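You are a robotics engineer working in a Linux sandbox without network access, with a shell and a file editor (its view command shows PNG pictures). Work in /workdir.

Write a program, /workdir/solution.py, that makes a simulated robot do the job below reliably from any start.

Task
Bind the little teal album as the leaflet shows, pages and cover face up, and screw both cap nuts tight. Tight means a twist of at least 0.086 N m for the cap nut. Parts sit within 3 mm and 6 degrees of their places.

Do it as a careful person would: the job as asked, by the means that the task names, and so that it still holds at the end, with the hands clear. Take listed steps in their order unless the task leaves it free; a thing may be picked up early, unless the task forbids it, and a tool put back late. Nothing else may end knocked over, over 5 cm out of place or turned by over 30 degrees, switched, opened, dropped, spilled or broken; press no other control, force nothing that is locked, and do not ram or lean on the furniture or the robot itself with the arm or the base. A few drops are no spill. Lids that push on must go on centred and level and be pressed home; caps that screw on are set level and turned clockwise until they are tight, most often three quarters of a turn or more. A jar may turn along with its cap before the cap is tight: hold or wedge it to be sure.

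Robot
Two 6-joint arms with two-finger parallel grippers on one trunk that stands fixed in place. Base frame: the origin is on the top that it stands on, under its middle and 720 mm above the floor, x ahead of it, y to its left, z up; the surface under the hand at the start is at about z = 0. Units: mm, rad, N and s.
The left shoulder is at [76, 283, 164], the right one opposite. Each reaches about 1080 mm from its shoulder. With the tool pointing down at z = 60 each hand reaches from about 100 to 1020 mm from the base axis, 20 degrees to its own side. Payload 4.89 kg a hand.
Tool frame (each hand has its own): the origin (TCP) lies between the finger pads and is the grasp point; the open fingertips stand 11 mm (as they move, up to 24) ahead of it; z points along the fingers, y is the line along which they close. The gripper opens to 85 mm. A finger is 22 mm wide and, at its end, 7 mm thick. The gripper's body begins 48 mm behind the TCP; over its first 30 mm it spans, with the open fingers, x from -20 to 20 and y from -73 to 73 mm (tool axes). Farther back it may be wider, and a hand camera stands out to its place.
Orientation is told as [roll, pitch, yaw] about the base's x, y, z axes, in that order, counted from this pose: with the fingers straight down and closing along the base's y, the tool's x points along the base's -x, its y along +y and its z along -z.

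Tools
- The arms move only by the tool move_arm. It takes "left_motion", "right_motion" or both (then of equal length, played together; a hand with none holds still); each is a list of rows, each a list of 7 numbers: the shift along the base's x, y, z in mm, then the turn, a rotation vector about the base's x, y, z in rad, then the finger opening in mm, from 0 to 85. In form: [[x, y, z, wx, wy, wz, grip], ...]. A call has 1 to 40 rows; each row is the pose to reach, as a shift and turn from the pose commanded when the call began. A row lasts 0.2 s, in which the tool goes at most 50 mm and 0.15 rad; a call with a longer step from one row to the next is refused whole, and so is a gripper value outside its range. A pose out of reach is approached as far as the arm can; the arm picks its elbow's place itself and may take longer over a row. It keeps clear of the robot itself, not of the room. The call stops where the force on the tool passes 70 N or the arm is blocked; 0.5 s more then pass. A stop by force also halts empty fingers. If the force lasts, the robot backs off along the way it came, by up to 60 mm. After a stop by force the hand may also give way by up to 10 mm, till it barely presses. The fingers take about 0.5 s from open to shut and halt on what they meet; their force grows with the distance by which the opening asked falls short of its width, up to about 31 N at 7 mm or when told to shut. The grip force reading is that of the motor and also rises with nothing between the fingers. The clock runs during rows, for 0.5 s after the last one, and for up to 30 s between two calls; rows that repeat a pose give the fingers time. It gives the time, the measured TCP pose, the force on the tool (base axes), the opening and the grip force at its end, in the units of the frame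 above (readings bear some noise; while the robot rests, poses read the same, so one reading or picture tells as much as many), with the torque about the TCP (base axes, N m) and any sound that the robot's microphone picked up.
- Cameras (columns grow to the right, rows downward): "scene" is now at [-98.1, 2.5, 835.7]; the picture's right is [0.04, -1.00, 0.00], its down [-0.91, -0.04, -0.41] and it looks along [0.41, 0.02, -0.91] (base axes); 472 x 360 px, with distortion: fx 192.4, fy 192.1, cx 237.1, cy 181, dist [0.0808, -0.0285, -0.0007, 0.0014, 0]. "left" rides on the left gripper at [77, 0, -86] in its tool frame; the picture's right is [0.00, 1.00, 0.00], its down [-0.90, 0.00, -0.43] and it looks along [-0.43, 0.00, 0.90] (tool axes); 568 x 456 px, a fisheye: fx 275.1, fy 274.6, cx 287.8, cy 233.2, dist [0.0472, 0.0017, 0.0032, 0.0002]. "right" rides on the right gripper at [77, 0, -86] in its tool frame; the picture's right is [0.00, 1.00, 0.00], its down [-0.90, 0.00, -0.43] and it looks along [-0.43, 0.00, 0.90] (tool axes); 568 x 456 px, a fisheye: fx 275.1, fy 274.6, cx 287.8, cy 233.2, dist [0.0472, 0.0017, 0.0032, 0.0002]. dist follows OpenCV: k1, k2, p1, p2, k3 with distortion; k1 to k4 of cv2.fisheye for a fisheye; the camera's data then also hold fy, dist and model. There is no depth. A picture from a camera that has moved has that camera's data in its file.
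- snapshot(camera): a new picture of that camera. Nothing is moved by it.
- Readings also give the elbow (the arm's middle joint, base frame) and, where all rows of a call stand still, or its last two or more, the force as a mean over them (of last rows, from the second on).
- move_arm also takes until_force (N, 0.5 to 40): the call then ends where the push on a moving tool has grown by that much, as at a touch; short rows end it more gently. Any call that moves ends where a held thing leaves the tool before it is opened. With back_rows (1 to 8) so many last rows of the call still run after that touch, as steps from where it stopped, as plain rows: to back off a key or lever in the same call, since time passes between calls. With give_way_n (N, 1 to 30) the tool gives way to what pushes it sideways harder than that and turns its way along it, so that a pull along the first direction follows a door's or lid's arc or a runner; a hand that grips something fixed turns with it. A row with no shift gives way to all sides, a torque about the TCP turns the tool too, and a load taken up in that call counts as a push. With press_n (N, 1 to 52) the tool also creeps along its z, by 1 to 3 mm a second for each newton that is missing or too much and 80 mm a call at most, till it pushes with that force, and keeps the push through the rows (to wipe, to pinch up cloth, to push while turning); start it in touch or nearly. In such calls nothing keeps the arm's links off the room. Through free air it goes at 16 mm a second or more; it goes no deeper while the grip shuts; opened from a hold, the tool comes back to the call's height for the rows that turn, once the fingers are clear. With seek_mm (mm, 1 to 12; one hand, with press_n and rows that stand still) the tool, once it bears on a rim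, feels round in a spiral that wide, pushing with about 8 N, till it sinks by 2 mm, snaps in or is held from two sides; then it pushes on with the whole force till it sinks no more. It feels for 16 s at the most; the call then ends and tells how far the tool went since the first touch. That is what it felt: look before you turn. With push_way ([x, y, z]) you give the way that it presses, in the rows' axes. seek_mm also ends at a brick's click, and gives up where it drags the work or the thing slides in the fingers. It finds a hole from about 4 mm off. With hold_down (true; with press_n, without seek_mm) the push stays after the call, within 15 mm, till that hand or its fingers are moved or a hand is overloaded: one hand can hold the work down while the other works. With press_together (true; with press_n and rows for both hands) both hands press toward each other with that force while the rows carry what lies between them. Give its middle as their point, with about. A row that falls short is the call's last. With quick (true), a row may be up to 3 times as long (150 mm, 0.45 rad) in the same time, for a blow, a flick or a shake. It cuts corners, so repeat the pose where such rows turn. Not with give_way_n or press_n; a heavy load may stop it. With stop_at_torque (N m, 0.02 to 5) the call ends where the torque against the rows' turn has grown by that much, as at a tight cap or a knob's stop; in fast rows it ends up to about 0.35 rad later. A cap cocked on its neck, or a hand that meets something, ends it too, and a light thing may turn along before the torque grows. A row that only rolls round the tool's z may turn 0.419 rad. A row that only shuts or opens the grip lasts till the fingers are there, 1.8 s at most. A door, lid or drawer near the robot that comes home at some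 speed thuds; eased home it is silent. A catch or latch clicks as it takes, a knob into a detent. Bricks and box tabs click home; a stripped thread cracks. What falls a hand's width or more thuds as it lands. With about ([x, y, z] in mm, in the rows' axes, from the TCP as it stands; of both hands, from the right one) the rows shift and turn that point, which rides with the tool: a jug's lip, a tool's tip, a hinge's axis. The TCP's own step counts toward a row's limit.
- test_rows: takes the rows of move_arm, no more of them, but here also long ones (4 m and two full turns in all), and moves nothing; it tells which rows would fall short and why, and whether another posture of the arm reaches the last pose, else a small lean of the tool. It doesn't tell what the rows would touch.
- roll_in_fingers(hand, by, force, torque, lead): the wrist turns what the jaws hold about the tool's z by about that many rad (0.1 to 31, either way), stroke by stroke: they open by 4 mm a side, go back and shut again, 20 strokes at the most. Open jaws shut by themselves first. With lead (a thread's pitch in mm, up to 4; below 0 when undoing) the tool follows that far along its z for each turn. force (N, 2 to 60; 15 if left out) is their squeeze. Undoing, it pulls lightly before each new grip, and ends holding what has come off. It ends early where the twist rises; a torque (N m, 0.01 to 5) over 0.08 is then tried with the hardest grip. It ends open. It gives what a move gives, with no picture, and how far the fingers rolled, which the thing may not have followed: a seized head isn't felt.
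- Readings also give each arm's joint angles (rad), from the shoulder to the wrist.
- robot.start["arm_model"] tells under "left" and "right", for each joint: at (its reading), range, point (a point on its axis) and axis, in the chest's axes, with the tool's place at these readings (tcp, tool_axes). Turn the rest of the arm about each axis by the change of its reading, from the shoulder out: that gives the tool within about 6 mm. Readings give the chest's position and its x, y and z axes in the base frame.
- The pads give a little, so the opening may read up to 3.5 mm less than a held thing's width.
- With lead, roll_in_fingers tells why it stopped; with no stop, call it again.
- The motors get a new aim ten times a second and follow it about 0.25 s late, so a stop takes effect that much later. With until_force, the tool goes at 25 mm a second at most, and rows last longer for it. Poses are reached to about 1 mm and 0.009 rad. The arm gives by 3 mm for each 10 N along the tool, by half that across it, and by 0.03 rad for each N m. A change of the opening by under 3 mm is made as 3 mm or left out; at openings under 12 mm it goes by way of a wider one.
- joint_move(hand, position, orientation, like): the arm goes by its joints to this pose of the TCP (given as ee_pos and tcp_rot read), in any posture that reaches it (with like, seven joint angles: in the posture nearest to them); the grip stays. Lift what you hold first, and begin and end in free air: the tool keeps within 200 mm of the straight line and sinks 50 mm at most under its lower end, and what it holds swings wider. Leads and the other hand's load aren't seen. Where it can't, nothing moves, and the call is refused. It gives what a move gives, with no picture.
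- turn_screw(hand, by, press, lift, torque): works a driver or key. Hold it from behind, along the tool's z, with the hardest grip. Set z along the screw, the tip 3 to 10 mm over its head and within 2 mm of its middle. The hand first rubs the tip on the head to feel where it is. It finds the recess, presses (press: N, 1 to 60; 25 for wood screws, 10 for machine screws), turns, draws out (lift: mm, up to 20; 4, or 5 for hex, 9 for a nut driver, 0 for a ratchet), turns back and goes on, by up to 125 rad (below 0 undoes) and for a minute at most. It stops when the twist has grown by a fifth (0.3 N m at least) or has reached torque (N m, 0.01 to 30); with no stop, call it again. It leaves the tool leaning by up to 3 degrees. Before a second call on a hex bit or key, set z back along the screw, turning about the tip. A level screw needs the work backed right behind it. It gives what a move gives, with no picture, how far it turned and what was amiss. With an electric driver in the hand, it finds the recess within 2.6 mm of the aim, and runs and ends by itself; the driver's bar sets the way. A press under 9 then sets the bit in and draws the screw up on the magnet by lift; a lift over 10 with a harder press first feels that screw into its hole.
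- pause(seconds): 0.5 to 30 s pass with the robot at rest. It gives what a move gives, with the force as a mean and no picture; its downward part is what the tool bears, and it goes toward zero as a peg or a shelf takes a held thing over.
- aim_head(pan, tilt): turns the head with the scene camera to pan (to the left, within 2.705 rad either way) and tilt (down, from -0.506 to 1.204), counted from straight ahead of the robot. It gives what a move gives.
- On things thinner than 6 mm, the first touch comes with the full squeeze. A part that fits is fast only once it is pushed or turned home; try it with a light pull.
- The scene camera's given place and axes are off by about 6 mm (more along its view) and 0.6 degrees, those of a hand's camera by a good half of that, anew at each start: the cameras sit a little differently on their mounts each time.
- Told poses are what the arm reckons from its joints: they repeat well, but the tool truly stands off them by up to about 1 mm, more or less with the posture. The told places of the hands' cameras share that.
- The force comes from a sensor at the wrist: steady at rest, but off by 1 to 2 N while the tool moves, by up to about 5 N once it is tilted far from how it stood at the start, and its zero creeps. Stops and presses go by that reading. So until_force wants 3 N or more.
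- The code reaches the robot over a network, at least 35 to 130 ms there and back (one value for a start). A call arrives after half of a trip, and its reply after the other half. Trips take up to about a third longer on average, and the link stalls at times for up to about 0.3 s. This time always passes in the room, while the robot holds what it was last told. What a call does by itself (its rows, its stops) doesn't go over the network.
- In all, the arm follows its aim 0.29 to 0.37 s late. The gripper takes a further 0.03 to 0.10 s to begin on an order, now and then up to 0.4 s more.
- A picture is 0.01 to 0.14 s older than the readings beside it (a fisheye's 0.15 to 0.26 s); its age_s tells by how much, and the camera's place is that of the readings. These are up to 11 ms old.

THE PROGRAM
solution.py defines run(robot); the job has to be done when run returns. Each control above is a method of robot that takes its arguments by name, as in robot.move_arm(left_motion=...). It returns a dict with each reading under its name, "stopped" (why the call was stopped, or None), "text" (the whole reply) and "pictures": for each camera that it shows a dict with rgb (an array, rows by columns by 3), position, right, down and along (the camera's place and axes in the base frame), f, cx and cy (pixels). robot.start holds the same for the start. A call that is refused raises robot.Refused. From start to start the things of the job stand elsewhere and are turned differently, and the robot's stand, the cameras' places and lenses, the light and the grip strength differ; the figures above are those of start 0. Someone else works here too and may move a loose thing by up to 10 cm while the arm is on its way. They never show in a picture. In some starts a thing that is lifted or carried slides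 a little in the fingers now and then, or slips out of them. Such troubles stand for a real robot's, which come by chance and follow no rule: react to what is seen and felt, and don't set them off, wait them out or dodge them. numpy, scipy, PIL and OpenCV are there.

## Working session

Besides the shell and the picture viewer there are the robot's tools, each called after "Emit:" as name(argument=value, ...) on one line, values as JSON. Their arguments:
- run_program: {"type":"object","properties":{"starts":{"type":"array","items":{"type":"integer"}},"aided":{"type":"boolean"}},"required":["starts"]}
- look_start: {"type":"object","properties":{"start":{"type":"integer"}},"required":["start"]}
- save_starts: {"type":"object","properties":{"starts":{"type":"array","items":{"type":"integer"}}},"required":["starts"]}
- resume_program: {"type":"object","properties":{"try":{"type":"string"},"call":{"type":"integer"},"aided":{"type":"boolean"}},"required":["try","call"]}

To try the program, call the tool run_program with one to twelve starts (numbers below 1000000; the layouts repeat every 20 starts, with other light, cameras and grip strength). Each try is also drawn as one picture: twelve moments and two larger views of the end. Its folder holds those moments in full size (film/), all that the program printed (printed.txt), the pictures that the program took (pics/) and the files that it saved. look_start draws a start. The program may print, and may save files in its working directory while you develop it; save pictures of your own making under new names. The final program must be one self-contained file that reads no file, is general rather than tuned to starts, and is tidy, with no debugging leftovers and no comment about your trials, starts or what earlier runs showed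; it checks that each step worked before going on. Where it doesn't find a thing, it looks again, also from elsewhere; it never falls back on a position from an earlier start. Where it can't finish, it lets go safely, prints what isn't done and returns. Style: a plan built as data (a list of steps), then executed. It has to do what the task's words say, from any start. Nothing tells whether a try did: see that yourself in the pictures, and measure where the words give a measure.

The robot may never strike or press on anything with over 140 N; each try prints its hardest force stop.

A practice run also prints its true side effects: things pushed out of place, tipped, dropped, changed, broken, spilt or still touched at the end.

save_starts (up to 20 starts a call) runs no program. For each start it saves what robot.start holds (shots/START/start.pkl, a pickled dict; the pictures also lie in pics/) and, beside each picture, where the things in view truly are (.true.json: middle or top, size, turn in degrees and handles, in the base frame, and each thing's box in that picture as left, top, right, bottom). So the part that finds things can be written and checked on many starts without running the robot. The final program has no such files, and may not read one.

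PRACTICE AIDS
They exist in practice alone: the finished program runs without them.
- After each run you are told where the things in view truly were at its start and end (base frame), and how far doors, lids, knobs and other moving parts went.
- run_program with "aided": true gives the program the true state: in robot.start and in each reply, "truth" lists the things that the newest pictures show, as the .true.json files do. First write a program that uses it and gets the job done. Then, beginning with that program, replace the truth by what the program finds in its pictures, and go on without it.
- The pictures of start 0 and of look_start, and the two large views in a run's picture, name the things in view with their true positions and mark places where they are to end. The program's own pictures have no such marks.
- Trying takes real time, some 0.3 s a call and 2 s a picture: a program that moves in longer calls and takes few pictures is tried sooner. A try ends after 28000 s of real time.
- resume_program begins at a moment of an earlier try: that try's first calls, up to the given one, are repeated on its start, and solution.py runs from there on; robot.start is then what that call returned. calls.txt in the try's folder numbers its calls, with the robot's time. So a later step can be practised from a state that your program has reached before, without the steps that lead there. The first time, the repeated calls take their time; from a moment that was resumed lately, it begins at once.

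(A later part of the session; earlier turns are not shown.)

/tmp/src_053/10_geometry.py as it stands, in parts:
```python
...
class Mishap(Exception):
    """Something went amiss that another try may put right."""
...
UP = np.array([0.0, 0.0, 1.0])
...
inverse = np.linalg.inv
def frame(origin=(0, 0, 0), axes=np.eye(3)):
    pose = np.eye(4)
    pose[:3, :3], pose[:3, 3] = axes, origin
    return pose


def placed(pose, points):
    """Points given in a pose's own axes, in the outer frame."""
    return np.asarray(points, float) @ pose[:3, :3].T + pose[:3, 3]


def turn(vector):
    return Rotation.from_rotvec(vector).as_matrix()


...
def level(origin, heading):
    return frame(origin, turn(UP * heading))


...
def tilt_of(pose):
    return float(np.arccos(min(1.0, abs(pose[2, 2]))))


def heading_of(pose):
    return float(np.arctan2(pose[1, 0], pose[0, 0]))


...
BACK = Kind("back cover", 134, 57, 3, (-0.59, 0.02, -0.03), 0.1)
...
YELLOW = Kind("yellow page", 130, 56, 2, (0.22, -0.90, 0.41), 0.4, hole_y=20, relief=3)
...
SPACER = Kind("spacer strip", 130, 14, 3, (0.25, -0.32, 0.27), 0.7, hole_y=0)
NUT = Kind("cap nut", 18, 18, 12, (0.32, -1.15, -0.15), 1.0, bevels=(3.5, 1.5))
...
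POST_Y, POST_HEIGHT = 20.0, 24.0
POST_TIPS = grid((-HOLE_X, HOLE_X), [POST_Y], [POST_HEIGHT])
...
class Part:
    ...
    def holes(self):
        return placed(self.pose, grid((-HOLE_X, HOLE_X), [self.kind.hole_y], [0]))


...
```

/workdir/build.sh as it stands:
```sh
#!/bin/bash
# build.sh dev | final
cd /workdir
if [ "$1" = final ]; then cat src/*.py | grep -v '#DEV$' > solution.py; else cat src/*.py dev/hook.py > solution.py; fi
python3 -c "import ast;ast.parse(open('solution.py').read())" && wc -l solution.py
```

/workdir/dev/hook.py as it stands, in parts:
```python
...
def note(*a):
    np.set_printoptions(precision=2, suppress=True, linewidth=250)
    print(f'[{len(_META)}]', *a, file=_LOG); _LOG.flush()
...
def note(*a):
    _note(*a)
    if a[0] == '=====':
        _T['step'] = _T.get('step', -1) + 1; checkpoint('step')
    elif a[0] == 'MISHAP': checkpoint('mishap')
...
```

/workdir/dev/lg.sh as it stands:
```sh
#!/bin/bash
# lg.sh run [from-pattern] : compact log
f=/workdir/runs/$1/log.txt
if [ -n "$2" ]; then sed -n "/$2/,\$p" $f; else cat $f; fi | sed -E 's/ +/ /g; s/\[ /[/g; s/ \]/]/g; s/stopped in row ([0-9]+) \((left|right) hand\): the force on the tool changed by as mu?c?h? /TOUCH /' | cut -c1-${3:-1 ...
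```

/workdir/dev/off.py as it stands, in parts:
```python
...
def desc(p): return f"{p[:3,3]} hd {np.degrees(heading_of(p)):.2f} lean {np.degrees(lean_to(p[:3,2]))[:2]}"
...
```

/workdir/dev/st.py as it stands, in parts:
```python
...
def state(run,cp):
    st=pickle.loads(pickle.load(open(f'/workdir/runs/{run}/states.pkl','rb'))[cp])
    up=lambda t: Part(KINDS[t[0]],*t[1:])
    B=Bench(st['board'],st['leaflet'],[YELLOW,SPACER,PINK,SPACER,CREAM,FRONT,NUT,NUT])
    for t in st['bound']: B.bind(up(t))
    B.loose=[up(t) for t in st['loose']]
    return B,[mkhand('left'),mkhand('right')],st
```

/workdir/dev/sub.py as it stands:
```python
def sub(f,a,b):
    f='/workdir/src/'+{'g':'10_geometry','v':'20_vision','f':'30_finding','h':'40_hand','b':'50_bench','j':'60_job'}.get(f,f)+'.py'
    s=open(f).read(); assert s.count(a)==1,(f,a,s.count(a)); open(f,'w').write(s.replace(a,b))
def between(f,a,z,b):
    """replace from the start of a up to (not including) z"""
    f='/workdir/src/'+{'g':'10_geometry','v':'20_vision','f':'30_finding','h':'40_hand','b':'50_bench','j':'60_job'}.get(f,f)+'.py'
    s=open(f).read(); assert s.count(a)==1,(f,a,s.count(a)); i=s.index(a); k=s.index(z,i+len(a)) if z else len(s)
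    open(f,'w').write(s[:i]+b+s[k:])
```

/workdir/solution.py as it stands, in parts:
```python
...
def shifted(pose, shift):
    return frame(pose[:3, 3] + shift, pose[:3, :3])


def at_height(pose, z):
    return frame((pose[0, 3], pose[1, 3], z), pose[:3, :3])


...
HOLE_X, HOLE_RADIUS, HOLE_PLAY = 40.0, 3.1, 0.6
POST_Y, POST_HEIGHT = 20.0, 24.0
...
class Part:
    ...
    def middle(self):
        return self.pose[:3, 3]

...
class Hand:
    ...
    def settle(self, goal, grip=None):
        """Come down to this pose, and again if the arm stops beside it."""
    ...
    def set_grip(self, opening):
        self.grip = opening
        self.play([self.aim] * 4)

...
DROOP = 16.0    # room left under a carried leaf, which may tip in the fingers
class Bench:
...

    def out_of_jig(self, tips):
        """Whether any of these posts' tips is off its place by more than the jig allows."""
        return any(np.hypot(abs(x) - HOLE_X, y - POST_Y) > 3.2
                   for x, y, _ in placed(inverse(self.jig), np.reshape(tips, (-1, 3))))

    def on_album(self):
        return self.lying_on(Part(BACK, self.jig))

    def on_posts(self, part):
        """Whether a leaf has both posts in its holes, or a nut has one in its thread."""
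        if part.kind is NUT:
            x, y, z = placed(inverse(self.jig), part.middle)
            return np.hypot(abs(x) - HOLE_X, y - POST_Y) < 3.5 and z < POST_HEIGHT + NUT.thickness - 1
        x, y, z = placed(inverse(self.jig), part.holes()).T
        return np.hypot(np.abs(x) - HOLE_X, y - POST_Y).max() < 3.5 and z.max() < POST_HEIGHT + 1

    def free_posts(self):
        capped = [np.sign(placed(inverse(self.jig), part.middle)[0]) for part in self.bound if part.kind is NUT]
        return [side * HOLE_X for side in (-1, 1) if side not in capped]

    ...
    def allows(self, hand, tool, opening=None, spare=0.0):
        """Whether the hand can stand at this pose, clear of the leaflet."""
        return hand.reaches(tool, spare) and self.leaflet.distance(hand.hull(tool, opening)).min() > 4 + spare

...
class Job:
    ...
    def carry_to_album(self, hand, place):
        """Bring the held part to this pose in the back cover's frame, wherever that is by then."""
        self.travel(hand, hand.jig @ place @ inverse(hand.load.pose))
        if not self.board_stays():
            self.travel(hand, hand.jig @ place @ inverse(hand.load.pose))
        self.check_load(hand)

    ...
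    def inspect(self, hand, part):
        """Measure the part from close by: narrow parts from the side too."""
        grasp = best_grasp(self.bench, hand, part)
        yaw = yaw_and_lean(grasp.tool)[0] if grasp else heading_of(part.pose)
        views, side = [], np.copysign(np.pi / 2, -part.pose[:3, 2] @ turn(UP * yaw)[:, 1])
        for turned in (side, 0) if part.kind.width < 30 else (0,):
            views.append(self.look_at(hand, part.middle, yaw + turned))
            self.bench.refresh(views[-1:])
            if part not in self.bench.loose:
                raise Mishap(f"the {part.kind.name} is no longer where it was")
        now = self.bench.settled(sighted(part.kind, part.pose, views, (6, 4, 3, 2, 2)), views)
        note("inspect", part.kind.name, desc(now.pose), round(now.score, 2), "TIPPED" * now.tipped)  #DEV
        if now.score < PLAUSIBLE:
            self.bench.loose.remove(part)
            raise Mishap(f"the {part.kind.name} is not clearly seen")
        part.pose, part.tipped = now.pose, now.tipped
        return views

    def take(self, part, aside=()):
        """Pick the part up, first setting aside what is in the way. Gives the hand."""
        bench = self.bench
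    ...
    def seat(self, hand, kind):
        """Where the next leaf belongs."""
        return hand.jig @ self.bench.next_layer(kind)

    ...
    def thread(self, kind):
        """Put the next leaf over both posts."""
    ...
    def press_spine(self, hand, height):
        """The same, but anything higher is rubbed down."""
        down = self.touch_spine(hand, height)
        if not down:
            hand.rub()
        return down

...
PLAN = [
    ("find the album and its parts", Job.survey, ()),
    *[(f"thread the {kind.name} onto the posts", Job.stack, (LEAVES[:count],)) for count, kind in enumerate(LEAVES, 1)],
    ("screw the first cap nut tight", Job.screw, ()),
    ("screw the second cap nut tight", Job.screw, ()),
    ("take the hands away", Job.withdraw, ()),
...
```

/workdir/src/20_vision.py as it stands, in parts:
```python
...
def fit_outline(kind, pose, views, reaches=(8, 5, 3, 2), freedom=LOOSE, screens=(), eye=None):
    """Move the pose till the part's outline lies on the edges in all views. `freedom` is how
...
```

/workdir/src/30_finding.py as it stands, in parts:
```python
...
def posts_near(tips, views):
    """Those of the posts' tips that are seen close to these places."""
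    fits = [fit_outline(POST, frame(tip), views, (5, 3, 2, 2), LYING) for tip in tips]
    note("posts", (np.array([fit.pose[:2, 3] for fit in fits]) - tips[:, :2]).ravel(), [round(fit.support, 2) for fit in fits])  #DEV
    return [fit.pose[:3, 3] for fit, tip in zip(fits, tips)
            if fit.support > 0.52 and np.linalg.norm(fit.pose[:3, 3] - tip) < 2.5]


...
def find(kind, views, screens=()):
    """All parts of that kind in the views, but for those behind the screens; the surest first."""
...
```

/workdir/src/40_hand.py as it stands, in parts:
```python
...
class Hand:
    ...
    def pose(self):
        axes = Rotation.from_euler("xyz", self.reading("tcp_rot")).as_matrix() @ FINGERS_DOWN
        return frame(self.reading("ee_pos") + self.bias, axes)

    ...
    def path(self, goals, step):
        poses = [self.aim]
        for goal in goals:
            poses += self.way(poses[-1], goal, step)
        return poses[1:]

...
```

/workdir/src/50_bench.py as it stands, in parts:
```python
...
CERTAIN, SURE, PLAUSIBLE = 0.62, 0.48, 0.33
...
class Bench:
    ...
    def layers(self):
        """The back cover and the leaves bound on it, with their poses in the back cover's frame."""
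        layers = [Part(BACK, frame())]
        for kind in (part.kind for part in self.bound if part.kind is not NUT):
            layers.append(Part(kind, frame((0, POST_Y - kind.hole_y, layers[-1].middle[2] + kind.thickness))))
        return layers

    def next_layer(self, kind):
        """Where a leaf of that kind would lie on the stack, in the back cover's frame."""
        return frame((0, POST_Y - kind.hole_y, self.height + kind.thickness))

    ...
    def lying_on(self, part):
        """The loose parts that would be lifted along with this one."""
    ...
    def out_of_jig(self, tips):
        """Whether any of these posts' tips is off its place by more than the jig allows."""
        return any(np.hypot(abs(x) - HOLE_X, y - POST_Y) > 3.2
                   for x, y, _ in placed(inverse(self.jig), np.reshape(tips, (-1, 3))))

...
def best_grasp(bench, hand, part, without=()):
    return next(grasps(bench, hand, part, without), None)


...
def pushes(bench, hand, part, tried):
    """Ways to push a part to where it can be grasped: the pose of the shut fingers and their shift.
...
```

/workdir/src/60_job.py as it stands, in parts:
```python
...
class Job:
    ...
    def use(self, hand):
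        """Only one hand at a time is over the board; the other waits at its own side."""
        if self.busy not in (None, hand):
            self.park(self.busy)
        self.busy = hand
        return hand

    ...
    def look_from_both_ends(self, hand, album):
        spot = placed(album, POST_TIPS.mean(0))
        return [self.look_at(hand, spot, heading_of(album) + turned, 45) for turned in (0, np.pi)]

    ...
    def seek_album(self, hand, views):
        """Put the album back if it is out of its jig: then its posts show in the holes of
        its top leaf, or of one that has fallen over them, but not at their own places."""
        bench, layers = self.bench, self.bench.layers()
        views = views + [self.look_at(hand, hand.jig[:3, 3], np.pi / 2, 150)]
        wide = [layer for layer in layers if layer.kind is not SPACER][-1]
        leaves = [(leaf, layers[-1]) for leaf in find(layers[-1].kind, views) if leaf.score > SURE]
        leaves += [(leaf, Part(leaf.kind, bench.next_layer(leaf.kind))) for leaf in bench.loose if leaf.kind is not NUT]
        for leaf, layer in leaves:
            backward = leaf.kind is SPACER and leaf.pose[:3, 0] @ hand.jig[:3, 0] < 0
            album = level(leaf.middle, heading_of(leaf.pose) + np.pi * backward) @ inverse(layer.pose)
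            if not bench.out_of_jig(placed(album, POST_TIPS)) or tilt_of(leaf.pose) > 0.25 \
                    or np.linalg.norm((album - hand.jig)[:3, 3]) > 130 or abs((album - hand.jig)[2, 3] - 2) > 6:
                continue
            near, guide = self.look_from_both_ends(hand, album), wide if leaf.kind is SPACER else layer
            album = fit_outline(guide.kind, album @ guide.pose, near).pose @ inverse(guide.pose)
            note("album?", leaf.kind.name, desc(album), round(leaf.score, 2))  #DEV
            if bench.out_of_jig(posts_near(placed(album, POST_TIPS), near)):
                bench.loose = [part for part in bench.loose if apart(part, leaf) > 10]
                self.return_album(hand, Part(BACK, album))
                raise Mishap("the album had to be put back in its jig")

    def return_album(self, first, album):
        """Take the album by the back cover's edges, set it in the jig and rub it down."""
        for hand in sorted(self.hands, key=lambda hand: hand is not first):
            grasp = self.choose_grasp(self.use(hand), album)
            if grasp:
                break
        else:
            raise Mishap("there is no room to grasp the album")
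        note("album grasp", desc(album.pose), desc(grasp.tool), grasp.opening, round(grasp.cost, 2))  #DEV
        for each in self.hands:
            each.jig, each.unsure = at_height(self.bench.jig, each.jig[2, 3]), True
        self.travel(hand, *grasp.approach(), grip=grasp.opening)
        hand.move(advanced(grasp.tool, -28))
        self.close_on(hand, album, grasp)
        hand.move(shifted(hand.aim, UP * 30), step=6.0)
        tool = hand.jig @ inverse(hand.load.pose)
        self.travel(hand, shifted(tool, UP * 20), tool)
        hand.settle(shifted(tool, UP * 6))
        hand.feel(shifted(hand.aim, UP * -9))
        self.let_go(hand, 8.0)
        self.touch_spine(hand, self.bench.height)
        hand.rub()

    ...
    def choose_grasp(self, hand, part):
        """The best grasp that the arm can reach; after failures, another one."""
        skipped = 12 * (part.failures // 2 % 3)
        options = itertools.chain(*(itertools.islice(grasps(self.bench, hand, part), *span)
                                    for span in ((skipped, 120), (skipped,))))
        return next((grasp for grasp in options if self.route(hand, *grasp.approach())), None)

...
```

```bash
cd /workdir; for s in 1 2 5; do echo "== $s"; dev/lg.sh 055_start$s | grep -E 'STRAY|album|posts \[|MISHAP|found sp' | sed -n 3,40p | tail -n +6 | head -16 | cut -c1-150; done; echo == 10; dev/lg.sh 055_start10 "thread the yellow" | grep -E 'STRAY|album|posts|MISHAP|grasp|gripped' | cut -c1-170
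cat > /tmp/t1.py <<'E'
import sys; sys.path.insert(0,'/workdir/dev')
from off import *
import pickle
print(open('/workdir/dev/st.py').read())
E
python3 /tmp/t1.py
```

```text
== 1
[32] album? spacer strip [307.73 49.9 5.2] hd -36.50 lean [0.7 0.2] 1.0
[32] posts [2.92 -6.64 -0.23 0.23] [0.27, 0.3]
[34] album? yellow page [300.94 -59.35 11.57] hd -86.44 lean [0.1 -0.8] 0.91
[34] posts [0.3 0.68 0.19 1.26] [0.52, 0.0]
[34] album grasp [300.94 -59.35 11.57] hd -86.44 lean [0.1 -0.8] [300.73 -59.37 26.21] hd -86.44 lean [0.1 -0.8] 65.0 0.34
[34] MISHAP the album had to be put back in its jig
[40] album right back cover [299.93 -64.5 8.7] hd -90.14 lean [0. 0.] [0.0]
[40] posts [0.31 -0.32 -0.5 0.39] [0.69, 0.0]
[43] album? spacer strip [305.01 45.16 4.62] hd -27.98 lean [-1.7 -1.] 1.0
[43] posts [2.44 0.82 -0.74 -0.26] [0.26, 0.27]
[47] album right yellow page [299.64 -65.01 10.7] hd -90.64 lean [0. 0.] [0.92, 0.0]
[47] posts [0.3 0.46 -0.08 0.95] [0.75, 0.0]
[54] MISHAP the spacer strip slipped out of the fingers
[58] STRAY unbound spacer strip [12.26 10.49 3.] hd -8.48 lean [0. 0.]
[61] found spacer strip [331. -80.93 18.91] hd 81.28 lean [-1.2 2.4] 0.87
[61] MISHAP the spacer strip did not stay on the posts
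== 2
[32] album? cream page [400.98 4.25 11.93] hd -107.53 lean [4.4 -1.4] 0.99
[32] posts [-2.22 2.94 4.77 -1.41] [0.04, 0.36]
[34] album? yellow page [284.34 -62.38 11.2] hd -94.18 lean [0.2 2.6] 0.92
[34] posts [0.43 0.13 0.81 -0.04] [0.74, 0.63]
[34] album grasp [284.34 -62.38 11.2] hd -94.18 lean [0.2 2.6] [285.35 -59.37 28.86] hd -93.77 lean [-8.9 3.2] 65.0 0.73
[34] MISHAP the album had to be put back in its jig
[40] album right back cover [299.73 -64.94 9.] hd -90.36 lean [-0. 0.] [0.0]
[40] posts [0.38 0.54 -0.14 0.37] [0.71, 0.0]
[43] album? cream page [401.14 4.37 11.98] hd -107.56 lean [4.5 -1.3] 0.99
[43] posts [-1.47 1.84 0.24 2.71] [0.05, 0.05]
[47] album left yellow page [299.45 -64.08 11.2] hd -89.90 lean [-0. 0.] [0.94, 0.0]
[47] posts [0.65 -0.58 0.51 0.29] [0.71, 0.0]
[60] STRAY unbound spacer strip [6.55 -24.15 3.] hd -7.51 lean [0. 0.]
[63] found spacer strip [295.89 -75.14 22.56] hd -96.22 lean [-5.5 4.4] 0.59
[63] MISHAP the spacer strip did not stay on the posts
[66] album right yellow page [303.99 -74.7 11.] hd -96.95 lean [-0. 0.] [0.02, 0.0]
== 5
[30] posts [-0.17 0.69 0.06 1.24] [0.46, 0.0]
[43] found spacer strip [319.76 -64.35 11.95] hd -88.70 lean [-0.4 26.2] 1.0
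[43] MISHAP the spacer strip did not stay on the posts
[46] album right yellow page [298.25 -65.34 11.1] hd -88.25 lean [-0. -0.] [0.18, 0.0]
[46] posts [1.84 -0.03 3.8 -1.15] [0.27, 0.27]
[49] album? yellow page [283.99 -65.92 8.7] hd -88.74 lean [-1.8 -1.4] 0.69
[49] posts [-1.86 -2.2 -2.8 -1.59] [0.48, 0.51]
[54] found spacer strip [305.8 -63.8 12.44] hd -88.29 lean [-0.9 21.9] 1.0
[54] MISHAP the spacer strip did not stay on the posts
[57] album right yellow page [300.34 -63.73 11.1] hd -86.43 lean [-0. -0.] [0.02, 0.0]
[57] posts [1.77 1.71 -3.13 -0.35] [0.11, 0.21]
[60] album? yellow page [268.98 -65.91 11.99] hd -86.61 lean [0.4 3.7] 0.87
[60] posts [0.97 1.06 1.27 0.61] [0.44, 0.0]
[62] MISHAP there is no room to grasp the spacer strip
[65] album right yellow page [300.14 -63.69 11.1] hd -86.38 lean [-0. -0.] [0.02, 0.0]
[65] posts [0.77 1.56 -3.1 1.09] [0.1, 0.3]
== 10
[16] ===== thread the yellow page onto the posts
[17] grasp [338.39 -257.46 27.2] hd -126.73 lean [7.3 -5.5] open 64.0 grounded True cost 1.74
[18] gripped opening 51.1 force 0.3 [0.0, -0.8, 0.3] short 1.36
[18] MISHAP the fingers did not take hold of the yellow page
[20] grasp [338.32 -257.26 27.2] hd -126.72 lean [7.3 -5.5] open 64.0 grounded True cost 1.74
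[21] gripped opening 51.4 force 0.0 [0.3, 0.1, 1.0] short 1.6
[21] MISHAP the fingers did not take hold of the yellow page
[23] grasp [341.59 -249.46 27.2] hd -127.01 lean [7.3 -5.5] open 64.0 grounded True cost 1.83
[24] gripped opening 55.5 force 20.0 [-1.1, -0.6, 3.4] short -1.8
[33] STRAY unbound yellow page [-2.81 1.55 3.] hd -0.32 lean [0. 0.]
[33] gripped opening 57.0 force 24.0 [-0.1, -0.6, 0.0] short -1.5
[35] on posts? [302.31 -62.29 14.43] hd -90.37 lean [0.4 -0.] 0.91 rise [3.31 2.77]
[36] MISHAP the yellow page did not stay on the posts
[39] album right back cover [300.15 -62.66 9.4] hd -90.20 lean [0. 0.] [0.0]
[39] posts [-2.52 2.07 -3.13 -0.55] [0.55, 0.45]
[42] album? yellow page [302.29 -61.91 12.52] hd -90.47 lean [0.3 -0.9] 0.9
[42] posts [0.6 0.25 0.11 -0.23] [0.64, 0.55]
[42] album grasp [302.29 -61.91 12.52] hd -90.47 lean [0.3 -0.9] [302.06 -61.98 26.7] hd -90.47 lean [0.3 -0.9] 65.0 0.04
[42] gripped opening 57.4 force 24.1 [-0.6, -0.4, 0.0] short 0.4
[42] MISHAP the right hand was stopped: stopped in row 7 (right hand): the held thing left the tool; the commanded pose is now the measured one
[48] album right back cover [300.9 -61.57 9.4] hd -90.68 lean [0. 0.] [0.0]
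[48] posts [1.24 1.7 2.07 -0.25] [0.0, 0.0]
[50] grasp [298.92 -63.57 35.59] hd -90.94 lean [-7.9 -9.1] open 64.0 grounded True cost 2.52
[51] gripped opening 53.6 force 20.0 [0.0, 0.1, 0.5] short -3.94
[52] MISHAP the yellow page had to be taken off the album first
from off import *
mod.note=lambda *a:None; mod.desc=desc
KINDS={k.name:k for k in (BACK,FRONT,YELLOW,PINK,CREAM,SPACER,NUT)}
def mkhand(n):
    h=Hand.__new__(Hand); h.name=n; h.side=1 if n=='left' else -1; h.base=np.array([60,420*h.side]); h.grip=85.; h.shoulder_height=163.9; h.load=None
    return h
def state(run,cp):
    st=pickle.loads(pickle.load(open(f'/workdir/runs/{run}/states.pkl','rb'))[cp])
    up=lambda t: Part(KINDS[t[0]],*t[1:])
    B=Bench(st['board'],st['leaflet'],[YELLOW,SPACER,PINK,SPACER,CREAM,FRONT,NUT,NUT])
    for t in st['bound']: B.bind(up(t))
    B.loose=[up(t) for t in st['loose']]
    return B,[mkhand('left'),mkhand('right')],st
```

```bash
cd /workdir; cat > /tmp/e3.py <<'E'
import sys; sys.path.insert(0,'/workdir/dev')
from sub import *
between('j','''        leaves = [(leaf, layers[-1]) for leaf in find(''','''    def return_album(self, first, album):''','''        leaves = [(leaf, layers[-1]) for leaf in find(layers[-1].kind, views) if leaf.score > SURE]
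        leaves += [(leaf, Part(leaf.kind, bench.next_layer(leaf.kind))) for leaf in bench.loose if leaf.kind is not NUT]
        for leaf, layer in sorted(leaves, key=lambda pair: np.linalg.norm(pair[0].middle - bench.jig[:3, 3])):
            backward = leaf.kind is SPACER and leaf.pose[:3, 0] @ hand.jig[:3, 0] < 0
            album = level(leaf.middle, heading_of(leaf.pose) + np.pi * backward) @ inverse(layer.pose)
            offset = (album - hand.jig)[:3, 3]
            if not bench.out_of_jig(placed(album, POST_TIPS)) or tilt_of(leaf.pose) > 0.25 \\
                    or np.linalg.norm(offset) > 130 or abs(offset[2] - 2) > 6:
                continue
            near, guide = self.look_from_both_ends(hand, album), wide if leaf.kind is SPACER else layer
            album = fit_outline(guide.kind, album @ guide.pose, near).pose @ inverse(guide.pose)
            note("album?", leaf.kind.name, desc(album), round(leaf.score, 2))  #DEV
            tips = placed(album, POST_TIPS)
            # Brass hardly shows on yellow: of a bound page it is enough that the posts are gone from their places.
            if layer.kind is not YELLOW or leaf in bench.loose or posts_near(placed(bench.jig, POST_TIPS), near):
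                tips = posts_near(tips, near)
            if bench.out_of_jig(tips):
                self.return_album(hand, Part(BACK, album))
                raise Mishap("the album had to be put back in its jig")

''')
sub('j','''        for hand in sorted(self.hands, key=lambda hand: hand is not first):
            grasp = self.choose_grasp(self.use(hand), album)''','''        self.bench.loose = [part for part in self.bench.loose if part not in self.bench.lying_on(album)]
        for hand in sorted(self.hands, key=lambda hand: hand is not first):
            grasp = self.choose_grasp(self.use(hand), album)''')
E
python3 /tmp/e3.py
cat > /tmp/t2.py <<'E'
import sys; sys.path.insert(0,'/workdir/dev')
from st import *
B,hs,st=state('055_start4',0)
B.loose=[]
rng=np.random.default_rng(0)
def on_tips(dx,dy,hd,kind=YELLOW):
    # fore edge on the back cover, resting on the tips
    roll=np.arctan2(POST_HEIGHT,48-dy-3)
    p=B.jig@frame((dx,dy,0),turn(UP*hd))@frame((0,-22,0),turn((roll,0,0)))@frame((0,28,2))
    return Part(kind,p)
for dx,dy,hd in [(8,0,0),(-8,0,0),(8,6,0),(1,1,0),(0,5,0.07),(0,-3,-0.07),(5,-4,0),(15,10,0.1),(0,12,0),(-4,2,0.03)]:
    part=on_tips(dx,dy,hd); B.loose=[part]
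    g=best_grasp(B,hs[1],part); t=time.time()
    ps=list(itertools.islice(pushes(B,hs[1],part,[]),30))
    hole=placed(inverse(B.jig),part.holes())-POST_TIPS
    print((dx,dy,hd),'holes',hole[:,:2].ravel(),'grasp',g and round(g.cost,2),'pushes',len(ps),ps and (B.jig[:3,:3].T@ps[0][1]).round(0),ps and placed(inverse(B.jig),ps[0][0][:3,3]).round(0),round(time.time()-t,1))
E
python3 /tmp/t2.py
```

```text
(8, 0, 0) holes [ 8.   -0.59  8.   -0.59] grasp 4.0 pushes 30 [28. -0.  0.] [-72.   2.  35.] 4.8
(-8, 0, 0) holes [-8.   -0.59 -8.   -0.59] grasp 4.0 pushes 30 [-28.   0.  -0.] [72.  2. 35.] 3.1
(8, 6, 0) holes [8.   3.83 8.   3.83] grasp 4.27 pushes 30 [28. -0.  0.] [-72.   7.  36.] 4.8
(1, 1, 0) holes [1.   0.18 1.   0.18] grasp 4.02 pushes 30 [28. -0.  0.] [-79.   3.  35.] 13.2
(0, 5, 0.07) holes [-1.17  0.29 -1.37  5.88] grasp 4.25 pushes 30 [28.  2.  0.] [-80.   0.  36.] 9.1
(0, -3, -0.07) holes [ 1.5  -0.21  1.3  -5.81] grasp 3.94 pushes 30 [-28.   2.  -0.] [80. -6. 34.] 4.9
(5, -4, 0) holes [ 5.   -3.77  5.   -3.77] grasp 3.92 pushes 30 [28. -0.  0.] [-75.  -2.  34.] 4.9
(15, 10, 0.1) holes [13.56  2.38 13.16 10.37] grasp 4.61 pushes 30 [28.  3.  0.] [-65.   2.  37.] 10.0
(0, 12, 0) holes [-0.    7.64  0.    7.64] grasp 4.65 pushes 30 [28. -0.  0.] [-80.  11.  38.] 8.4
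(-4, 2, 0.03) holes [-4.55 -0.27 -4.59  2.13] grasp 4.04 pushes 30 [-28.  -1.  -0.] [76.  6. 35.] 4.5
```

```bash
cd /workdir; cat > /tmp/e4.py <<'E'
import sys; sys.path.insert(0,'/workdir/dev')
from sub import *
between('b','''    def on_posts(self, part):''','''    def free_posts(self):''','''    def off_posts(self, points):
        """How far each point lies from the nearer post, seen from above."""
        x, y, _ = placed(inverse(self.jig), np.reshape(points, (-1, 3))).T
        return np.hypot(np.abs(x) - HOLE_X, y - POST_Y)

    def out_of_jig(self, tips):
        """Whether any of these posts' tips is off its place by more than the jig allows."""
        return (self.off_posts(tips) > 3.2).any()

    def on_posts(self, part):
        """Whether a leaf has both posts in its holes, or a nut has one in its thread."""
        points, rise = (part.middle[None], NUT.thickness - 1) if part.kind is NUT else (part.holes(), 1)
        return self.off_posts(points).max() < 3.5 and placed(inverse(self.jig), points)[:, 2].max() < POST_HEIGHT + rise

''')
between('b','''    def out_of_jig(self, tips):
        """Whether any of these posts' tips is off its place by more than the jig allows."""
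        return any(''','''    def on_album(self):''','')
sub('j','''            self.bench.loose.remove(part)
        else:
            hides_album''','''            self.bench.loose.remove(part)
        elif self.bench.off_posts(part.holes()).max() < 5.5 and not self.pushed:    # it lies on the posts' tips
            self.bench.loose.remove(part)
            self.pushed.append(np.zeros(3))
            self.press_spine(hand, self.bench.height + kind.thickness)
        else:
            hides_album''')
E
python3 /tmp/e4.py
cat > dev/fall2.py <<'E'

_lower2 = Job.lower_onto_posts
_N2 = {}
def _fall(self, hand):
    rng = _T.setdefault('rng', np.random.default_rng(int(abs(self.robot.start['left_ee_pos'][0]) * 10 + self.robot.start['pictures']['left']['f'] * 1000)))
    step = _T['step']; _N2[step] = _N2.get(step, 0) + 1
    load = hand.load; kind = load.kind
    if _N2[step] > 1 or kind is SPACER:
        return _lower2(self, hand)
    over = at_height(inverse(hand.jig) @ self.seat(hand, kind), POST_HEIGHT + kind.thickness + 2.5)
    a, r = rng.uniform(0, 6.28), rng.choice([rng.uniform(1, 5), rng.uniform(3, 10)])
    off = frame((r * np.cos(a), r * np.sin(a), rng.uniform(10, 28)), turn(UP * rng.uniform(-0.05, 0.05)))
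    note('FALL', desc(off))
    self.carry_to_album(hand, shifted(over, UP * (DROOP + 12)))
    goal = hand.jig @ frame(off[:3, 3]) @ over @ frame(axes=off[:3, :3])
    hand.settle(goal @ inverse(load.pose))
    hand.set_grip(kind.width + 8)
    raise Mishap('dropped on purpose')
Job.lower_onto_posts = _fall
del PLAN[4:9]
TRIES = 9
E
./build.sh dev && cat dev/fall2.py >> solution.py; grep -n "out_of_jig\|off_posts" src/*.py
```

```text
2149 solution.py
src/50_bench.py:131:    def off_posts(self, points):
src/50_bench.py:136:    def out_of_jig(self, tips):
src/50_bench.py:138:        return (self.off_posts(tips) > 3.2).any()
src/50_bench.py:143:        return self.off_posts(points).max() < 3.5 and placed(inverse(self.jig), points)[:, 2].max() < POST_HEIGHT + rise
src/60_job.py:185:        if self.bench.out_of_jig(holes if top.score > PLAUSIBLE else tips) or top.score < CERTAIN and len(tips) < 2:
src/60_job.py:205:            if not bench.out_of_jig(placed(album, POST_TIPS)) or tilt_of(leaf.pose) > 0.25 \
src/60_job.py:215:            if bench.out_of_jig(tips):
src/60_job.py:488:        elif self.bench.off_posts(part.holes()).max() < 5.5 and not self.pushed:    # it lies on the posts' tips
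```

Emit:
run_program(starts=[1,2,3,4,5,7,8,9])

```text
start 1: the program ran to its end; ended at 392 s after 257 calls; force stops 0; side effects: none; picture: runs/056_start1/film.png
truly, at the start (base frame, mm): yellow album page middle [369.0, -243.0, 15.0], turned 133.0 degrees; spacer strip middle [319.0, 64.0, 8.0], turned -39.0 degrees; pink album page middle [424.0, 289.0, 14.0], turned 167.0 degrees; spacer strip middle [216.0, -206.0, 7.0], turned -61.0 degrees; cream album page middle [359.0, 152.0, 15.0], turned 136.0 degrees; front cover middle [290.0, -395.0, 18.0], turned -88.0 degrees; cap nut middle [209.0, -158.0, 6.0], turned -73.0 degrees; cap nut middle [346.0, -441.0, 12.0], turned 152.0 degrees; quilt square middle [818.0, -382.0, 160.0], its own corners [[973.0, -210.0, 160.0], [669.0, -228.0, 163.0], [674.0, -534.0, 161.0], [977.0, -518.0, 167.0]], 100% lying open; ironing board middle [820.0, -350.0, -281.0], turned -90.0 degrees; iron heat dial middle [820.0, 45.0, 238.0], turned to 0.0 degrees (shut 0.0, open 270.0); iron middle [820.0, 60.0, 235.0], turned -90.0 degrees; album leaflet middle [570.0, -65.0, 133.0], turned -90.0 degrees
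truly, at the end (base frame, mm): yellow album page middle [302.0, -66.0, 12.0], turned -90.0 degrees; spacer strip middle [319.0, 64.0, 8.0], turned -39.0 degrees; pink album page middle [301.0, -65.0, 17.0], turned -90.0 degrees; cream album page middle [359.0, 151.0, 15.0], turned 136.0 degrees; front cover middle [290.0, -395.0, 18.0], turned -88.0 degrees; cap nut middle [209.0, -158.0, 6.0], turned -73.0 degrees; cap nut middle [346.0, -441.0, 12.0], turned 152.0 degrees; album leaflet middle [570.0, -65.0, 133.0], turned -90.0 degrees
truly, parts that move: iron heat dial turns from 0 (shut) to 270 (open) degrees: 0 at the start, 0 to 0 on the way, 0 at the end
Setback: the yellow page has moved
Setback: the right hand was stopped: stopped in row 14 (right hand): the held thing left the tool; the commanded pose is now the measured one
Setback: dropped on purpose
Setback: the pink page had to be pushed clear first
The album is bound.

start 2: the program ran to its end; ended at 508 s after 307 calls; force stops 0; side effects: none; picture: runs/056_start2/film.png
truly, at the start (base frame, mm): yellow album page middle [407.0, -160.0, 16.0], turned -93.0 degrees; spacer strip middle [311.0, 63.0, 16.0], turned -167.0 degrees; pink album page middle [362.0, 199.0, 15.0], turned -162.0 degrees; spacer strip middle [246.0, -288.0, 8.0], turned 155.0 degrees; cream album page middle [402.0, 4.0, 13.0], turned -108.0 degrees; front cover middle [290.0, -395.0, 18.0], turned -88.0 degrees; cap nut middle [241.0, -101.0, 12.0], turned 18.0 degrees; cap nut middle [236.0, 8.0, 12.0], turned -162.0 degrees; iron heat dial middle [820.0, 45.0, 238.0], turned to 0.0 degrees (shut 0.0, open 270.0); iron middle [820.0, 60.0, 235.0], turned -90.0 degrees; album leaflet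 middle [570.0, -65.0, 133.0], turned -90.0 degrees; quilt square middle [818.0, -382.0, 160.0], its own corners [[973.0, -210.0, 160.0], [669.0, -227.0, 163.0], [674.0, -534.0, 161.0], [977.0, -518.0, 167.0]], 100% lying open; ironing board middle [820.0, -350.0, -281.0], turned -90.0 degrees; album project board middle [340.0, -65.0, 8.0], turned -90.0 degrees; back cover middle [300.0, -65.0, 20.0], turned -90.0 degrees
truly, at the end (base frame, mm): yellow album page middle [301.0, -65.0, 12.0], turned -90.0 degrees; spacer strip middle [320.0, -66.0, 13.0], turned 90.0 degrees; pink album page middle [301.0, -65.0, 17.0], turned -90.0 degrees; spacer strip middle [246.0, -288.0, 8.0], turned 155.0 degrees; cream album page middle [410.0, -74.0, 7.0], turned -110.0 degrees; front cover middle [290.0, -395.0, 18.0], turned -88.0 degrees; cap nut middle [241.0, -101.0, 12.0], turned 18.0 degrees; cap nut middle [236.0, 8.0, 12.0], turned -162.0 degrees; album leaflet middle [570.0, -65.0, 133.0], turned -90.0 degrees
truly, parts that move: iron heat dial turns from 0 (shut) to 270 (open) degrees: 0 at the start, 0 to 0 on the way, 0 at the end
Setback: dropped on purpose
Setback: the yellow page had to be pushed clear first
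Setback: the yellow page had to be taken off the album first
Setback: dropped on purpose
Setback: the pink page did not stay on the posts
The album is bound.

start 3: the program ran to its end; ended at 498 s after 290 calls; force stops 0; side effects: none; picture: runs/056_start3/film.png
truly, at the start (base frame, mm): yellow album page middle [351.0, -259.0, 9.0], turned 59.0 degrees; spacer strip middle [300.0, 29.0, 8.0], turned -174.0 degrees; pink album page middle [364.0, 369.0, 11.0], turned 160.0 degrees; spacer strip middle [415.0, -354.0, 15.0], turned -175.0 degrees; cream album page middle [349.0, 100.0, 13.0], turned 145.0 degrees; front cover middle [290.0, -395.0, 18.0], turned -88.0 degrees; cap nut middle [224.0, -14.0, 12.0], turned -30.0 degrees; cap nut middle [455.0, -451.0, 12.0], turned 162.0 degrees; album leaflet middle [570.0, -65.0, 133.0], turned -90.0 degrees; iron heat dial middle [820.0, 45.0, 238.0], turned to 0.0 degrees (shut 0.0, open 270.0); iron middle [820.0, 60.0, 235.0], turned -90.0 degrees; album project board middle [340.0, -65.0, 8.0], turned -90.0 degrees; back cover middle [300.0, -65.0, 20.0], turned -90.0 degrees; quilt square middle [818.0, -382.0, 160.0], its own corners [[973.0, -210.0, 160.0], [669.0, -228.0, 163.0], [674.0, -534.0, 161.0], [977.0, -518.0, 167.0]], 100% lying open; ironing board middle [820.0, -350.0, -281.0], turned -90.0 degrees
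truly, at the end (base frame, mm): yellow album page middle [301.0, -65.0, 12.0], turned -90.0 degrees; spacer strip middle [300.0, 34.0, 8.0], turned -179.0 degrees; pink album page middle [301.0, -65.0, 17.0], turned -90.0 degrees; spacer strip middle [321.0, -64.0, 13.0], turned -90.0 degrees; cream album page middle [352.0, 98.0, 13.0], turned 145.0 degrees; front cover middle [290.0, -395.0, 18.0], turned -88.0 degrees; cap nut middle [224.0, -14.0, 12.0], turned -30.0 degrees; cap nut middle [455.0, -451.0, 12.0], turned 162.0 degrees; album leaflet middle [570.0, -65.0, 133.0], turned -90.0 degrees
truly, parts that move: iron heat dial turns from 0 (shut) to 270 (open) degrees: 0 at the start, 0 to 0 on the way, 0 at the end
Setback: dropped on purpose
Setback: the yellow page had to be pushed clear first
Setback: the yellow page had to be pushed clear first
Setback: the yellow page had to be taken off the album first
Setback: dropped on purpose
The album is bound.

start 4: the program ran to its end; ended at 580 s after 367 calls; force stops 0; side effects: none; picture: runs/056_start4/film.png
truly, at the start (base frame, mm): yellow album page middle [340.0, -224.0, 14.0], turned 118.0 degrees; spacer strip middle [214.0, -25.0, 6.0], turned 73.0 degrees; pink album page middle [356.0, 285.0, 15.0], turned 41.0 degrees; spacer strip middle [285.0, -262.0, 8.0], turned 107.0 degrees; cream album page middle [350.0, 115.0, 13.0], turned 71.0 degrees; front cover middle [290.0, -395.0, 18.0], turned -88.0 degrees; cap nut middle [248.0, -237.0, 12.0], turned -42.0 degrees; cap nut middle [222.0, -163.0, 12.0], turned 87.0 degrees; iron heat dial middle [820.0, 45.0, 238.0], turned to 0.0 degrees (shut 0.0, open 270.0); quilt square middle [818.0, -382.0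, 160.0], its own corners [[973.0, -210.0, 160.0], [669.0, -228.0, 163.0], [674.0, -534.0, 161.0], [977.0, -518.0, 167.0]], 100% lying open; iron middle [820.0, 60.0, 235.0], turned -90.0 degrees; album leaflet middle [570.0, -65.0, 133.0], turned -90.0 degrees; ironing board middle [820.0, -350.0, -281.0], turned -90.0 degrees
truly, at the end (base frame, mm): yellow album page middle [300.0, -65.0, 12.0], turned -91.0 degrees; spacer strip middle [319.0, -65.0, 13.0], turned 89.0 degrees; pink album page middle [300.0, -65.0, 17.0], turned -91.0 degrees; spacer strip middle [285.0, -262.0, 8.0], turned 107.0 degrees; cream album page middle [350.0, 115.0, 13.0], turned 71.0 degrees; front cover middle [290.0, -395.0, 18.0], turned -88.0 degrees; cap nut middle [248.0, -237.0, 12.0], turned -42.0 degrees; cap nut middle [222.0, -163.0, 12.0], turned 87.0 degrees; album leaflet middle [570.0, -65.0, 133.0], turned -90.0 degrees
truly, parts that move: iron heat dial turns from 0 (shut) to 270 (open) degrees: 0 at the start, 0 to 0 on the way, 0 at the end
Setback: dropped on purpose
Setback: the yellow page had to be pushed clear first
Setback: the yellow page had to be taken off the album first
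Setback: dropped on purpose
Setback: the pink page did not stay on the posts
Setback: the pink page did not stay on the posts
Setback: the pink page had to be taken off the album first
Setback: the pink page had to be pushed clear first
The album is bound.

start 5: the program ran to its end; ended at 605 s after 368 calls; force stops 0; side effects: none; picture: runs/056_start5/film.png
truly, at the start (base frame, mm): yellow album page middle [409.0, -210.0, 16.0], turned -80.0 degrees; spacer strip middle [224.0, 64.0, 8.0], turned -27.0 degrees; pink album page middle [339.0, 293.0, 15.0], turned 71.0 degrees; spacer strip middle [310.0, -310.0, 17.0], turned 66.0 degrees; cream album page middle [350.0, 133.0, 14.0], turned 58.0 degrees; front cover middle [290.0, -395.0, 18.0], turned -88.0 degrees; cap nut middle [318.0, -251.0, 12.0], turned 58.0 degrees; cap nut middle [428.0, -379.0, 12.0], turned -35.0 degrees; quilt square middle [818.0, -382.0, 160.0], its own corners [[973.0, -210.0, 160.0], [669.0, -228.0, 163.0], [674.0, -534.0, 161.0], [977.0, -518.0, 167.0]], 100% lying open; iron heat dial middle [820.0, 45.0, 238.0], turned to 0.0 degrees (shut 0.0, open 270.0); iron middle [820.0, 60.0, 235.0], turned -90.0 degrees; ironing board middle [820.0, -350.0, -281.0], turned -90.0 degrees; album leaflet middle [570.0, -65.0, 133.0], turned -90.0 degrees; album project board middle [340.0, -65.0, 8.0], turned -90.0 degrees
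truly, at the end (base frame, mm): yellow album page middle [300.0, -65.0, 12.0], turned -90.0 degrees; spacer strip middle [224.0, 64.0, 8.0], turned -27.0 degrees; pink album page middle [301.0, -65.0, 17.0], turned -90.0 degrees; spacer strip middle [320.0, -65.0, 13.0], turned 90.0 degrees; cream album page middle [350.0, 133.0, 14.0], turned 58.0 degrees; front cover middle [290.0, -395.0, 18.0], turned -89.0 degrees; cap nut middle [318.0, -251.0, 12.0], turned 58.0 degrees; cap nut middle [428.0, -379.0, 12.0], turned -35.0 degrees; album leaflet middle [570.0, -65.0, 133.0], turned -90.0 degrees
truly, parts that move: iron heat dial turns from 0 (shut) to 270 (open) degrees: 0 at the start, 0 to 0 on the way, 0 at the end
Setback: dropped on purpose
Setback: the yellow page had to be pushed clear first
Setback: the yellow page had to be pushed clear first
Setback: the fingers did not take hold of the yellow page
Setback: the yellow page had to be pushed clear first
Setback: the yellow page had to be taken off the album first
Setback: dropped on purpose
Setback: the pink page had to be pushed clear first
The album is bound.

start 7: the program ran to its end; ended at 458 s after 293 calls; force stops 0; side effects: none; picture: runs/056_start7/film.png
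truly, at the start (base frame, mm): yellow album page middle [372.0, -252.0, 18.0], turned 48.0 degrees; spacer strip middle [218.0, 126.0, 7.0], turned 26.0 degrees; pink album page middle [451.0, 314.0, 12.0], turned 2.0 degrees; spacer strip middle [430.0, -382.0, 8.0], turned 107.0 degrees; cream album page middle [384.0, 134.0, 13.0], turned 175.0 degrees; front cover middle [290.0, -395.0, 18.0], turned -88.0 degrees; cap nut middle [224.0, 46.0, 12.0], turned 38.0 degrees; cap nut middle [211.0, -224.0, 6.0], turned -56.0 degrees; album leaflet middle [570.0, -65.0, 133.0], turned -90.0 degrees; quilt square middle [818.0, -382.0, 160.0], its own corners [[973.0, -210.0, 160.0], [669.0, -228.0, 163.0], [674.0, -534.0, 161.0], [977.0, -518.0, 167.0]], 100% lying open; ironing board middle [820.0, -350.0, -281.0], turned -90.0 degrees; iron heat dial middle [820.0, 45.0, 238.0], turned to 0.0 degrees (shut 0.0, open 270.0); iron middle [820.0, 60.0, 235.0], turned -90.0 degrees; album project board middle [340.0, -65.0, 8.0], turned -90.0 degrees; back cover middle [300.0, -65.0, 20.0], turned -90.0 degrees
truly, at the end (base frame, mm): yellow album page middle [301.0, -64.0, 12.0], turned -90.0 degrees; spacer strip middle [320.0, -65.0, 13.0], turned -90.0 degrees; pink album page middle [301.0, -64.0, 17.0], turned -90.0 degrees; spacer strip middle [430.0, -382.0, 8.0], turned 107.0 degrees; cream album page middle [384.0, 134.0, 13.0], turned 175.0 degrees; front cover middle [290.0, -395.0, 18.0], turned -88.0 degrees; cap nut middle [224.0, 46.0, 12.0], turned 38.0 degrees; cap nut middle [211.0, -224.0, 6.0], turned -56.0 degrees; album leaflet middle [570.0, -65.0, 133.0], turned -90.0 degrees
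truly, parts that move: iron heat dial turns from 0 (shut) to 270 (open) degrees: 0 at the start, 0 to 0 on the way, 0 at the end
Setback: dropped on purpose
Setback: the yellow page did not stay on the posts
Setback: the yellow page had to be taken off the album first
Setback: dropped on purpose
Setback: the pink page had to be pushed clear first
The album is bound.

start 8: the program ran to its end; ended at 461 s after 299 calls; force stops 0; side effects: none; picture: runs/056_start8/film.png
truly, at the start (base frame, mm): yellow album page middle [350.0, -283.0, 16.0], turned 132.0 degrees; spacer strip middle [314.0, 141.0, 8.0], turned 95.0 degrees; pink album page middle [446.0, 335.0, 13.0], turned -31.0 degrees; spacer strip middle [318.0, -472.0, 18.0], turned 82.0 degrees; cream album page middle [395.0, 105.0, 17.0], turned -91.0 degrees; front cover middle [290.0, -395.0, 18.0], turned -88.0 degrees; cap nut middle [469.0, -310.0, 9.0], turned 80.0 degrees; cap nut middle [419.0, -378.0, 12.0], turned 61.0 degrees; quilt square middle [818.0, -382.0, 160.0], its own corners [[973.0, -210.0, 160.0], [669.0, -228.0, 163.0], [674.0, -534.0, 161.0], [977.0, -518.0, 167.0]], 100% lying open; ironing board middle [820.0, -350.0, -281.0], turned -90.0 degrees; album leaflet middle [570.0, -65.0, 133.0], turned -90.0 degrees; iron heat dial middle [820.0, 45.0, 238.0], turned to 0.0 degrees (shut 0.0, open 270.0); iron middle [820.0, 60.0, 235.0], turned -90.0 degrees; album project board middle [340.0, -65.0, 8.0], turned -90.0 degrees; back cover middle [300.0, -65.0, 20.0], turned -90.0 degrees
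truly, at the end (base frame, mm): yellow album page middle [301.0, -65.0, 12.0], turned -90.0 degrees; spacer strip middle [314.0, 141.0, 8.0], turned 95.0 degrees; pink album page middle [301.0, -64.0, 17.0], turned -90.0 degrees; spacer strip middle [320.0, -65.0, 13.0], turned -90.0 degrees; cream album page middle [395.0, 105.0, 17.0], turned -91.0 degrees; front cover middle [290.0, -395.0, 18.0], turned -88.0 degrees; cap nut middle [469.0, -310.0, 9.0], turned 80.0 degrees; cap nut middle [419.0, -378.0, 12.0], turned 61.0 degrees; album leaflet middle [570.0, -65.0, 133.0], turned -90.0 degrees
truly, parts that move: iron heat dial turns from 0 (shut) to 270 (open) degrees: 0 at the start, 0 to 0 on the way, 0 at the end
Setback: dropped on purpose
Setback: the yellow page did not stay on the posts
Setback: the yellow page had to be taken off the album first
Setback: dropped on purpose
Setback: the pink page had to be pushed clear first
The album is bound.

start 9: the program ran to its end; ended at 516 s after 301 calls; force stops 0; side effects: none; picture: runs/056_start9/film.png
truly, at the start (base frame, mm): yellow album page middle [386.0, -163.0, 15.0], turned -9.0 degrees; spacer strip middle [439.0, 363.0, 12.0], turned -66.0 degrees; pink album page middle [229.0, 201.0, 9.0], turned 107.0 degrees; spacer strip middle [266.0, -99.0, 8.0], turned 146.0 degrees; cream album page middle [395.0, 205.0, 17.0], turned -91.0 degrees; front cover middle [290.0, -295.0, 18.0], turned -88.0 degrees; cap nut middle [238.0, -114.0, 12.0], turned -167.0 degrees; cap nut middle [230.0, 25.0, 12.0], turned -139.0 degrees; album leaflet middle [570.0, 35.0, 133.0], turned -90.0 degrees; quilt square middle [818.0, -282.0, 160.0], its own corners [[973.0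, -110.0, 160.0], [669.0, -128.0, 163.0], [674.0, -434.0, 161.0], [977.0, -418.0, 167.0]], 100% lying open; ironing board middle [820.0, -250.0, -281.0], turned -90.0 degrees; iron heat dial middle [820.0, 145.0, 238.0], turned to 0.0 degrees (shut 0.0, open 270.0); iron middle [820.0, 160.0, 235.0], turned -90.0 degrees; album project board middle [340.0, 35.0, 8.0], turned -90.0 degrees; back cover middle [300.0, 35.0, 20.0], turned -90.0 degrees
truly, at the end (base frame, mm): yellow album page middle [300.0, 35.0, 12.0], turned -90.0 degrees; pink album page middle [301.0, 34.0, 17.0], turned -90.0 degrees; spacer strip middle [266.0, -99.0, 8.0], turned 146.0 degrees; cream album page middle [395.0, 205.0, 17.0], turned -91.0 degrees; front cover middle [290.0, -295.0, 18.0], turned -88.0 degrees; cap nut middle [238.0, -114.0, 12.0], turned -167.0 degrees; cap nut middle [230.0, 25.0, 12.0], turned -139.0 degrees
truly, parts that move: iron heat dial turns from 0 (shut) to 270 (open) degrees: 0 at the start, 0 to 0 on the way, 0 at the end
Setback: dropped on purpose
Setback: the yellow page had to be pushed clear first
Setback: the yellow page had to be pushed clear first
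Setback: the yellow page had to be taken off the album first
Setback: dropped on purpose
The album is bound.
```

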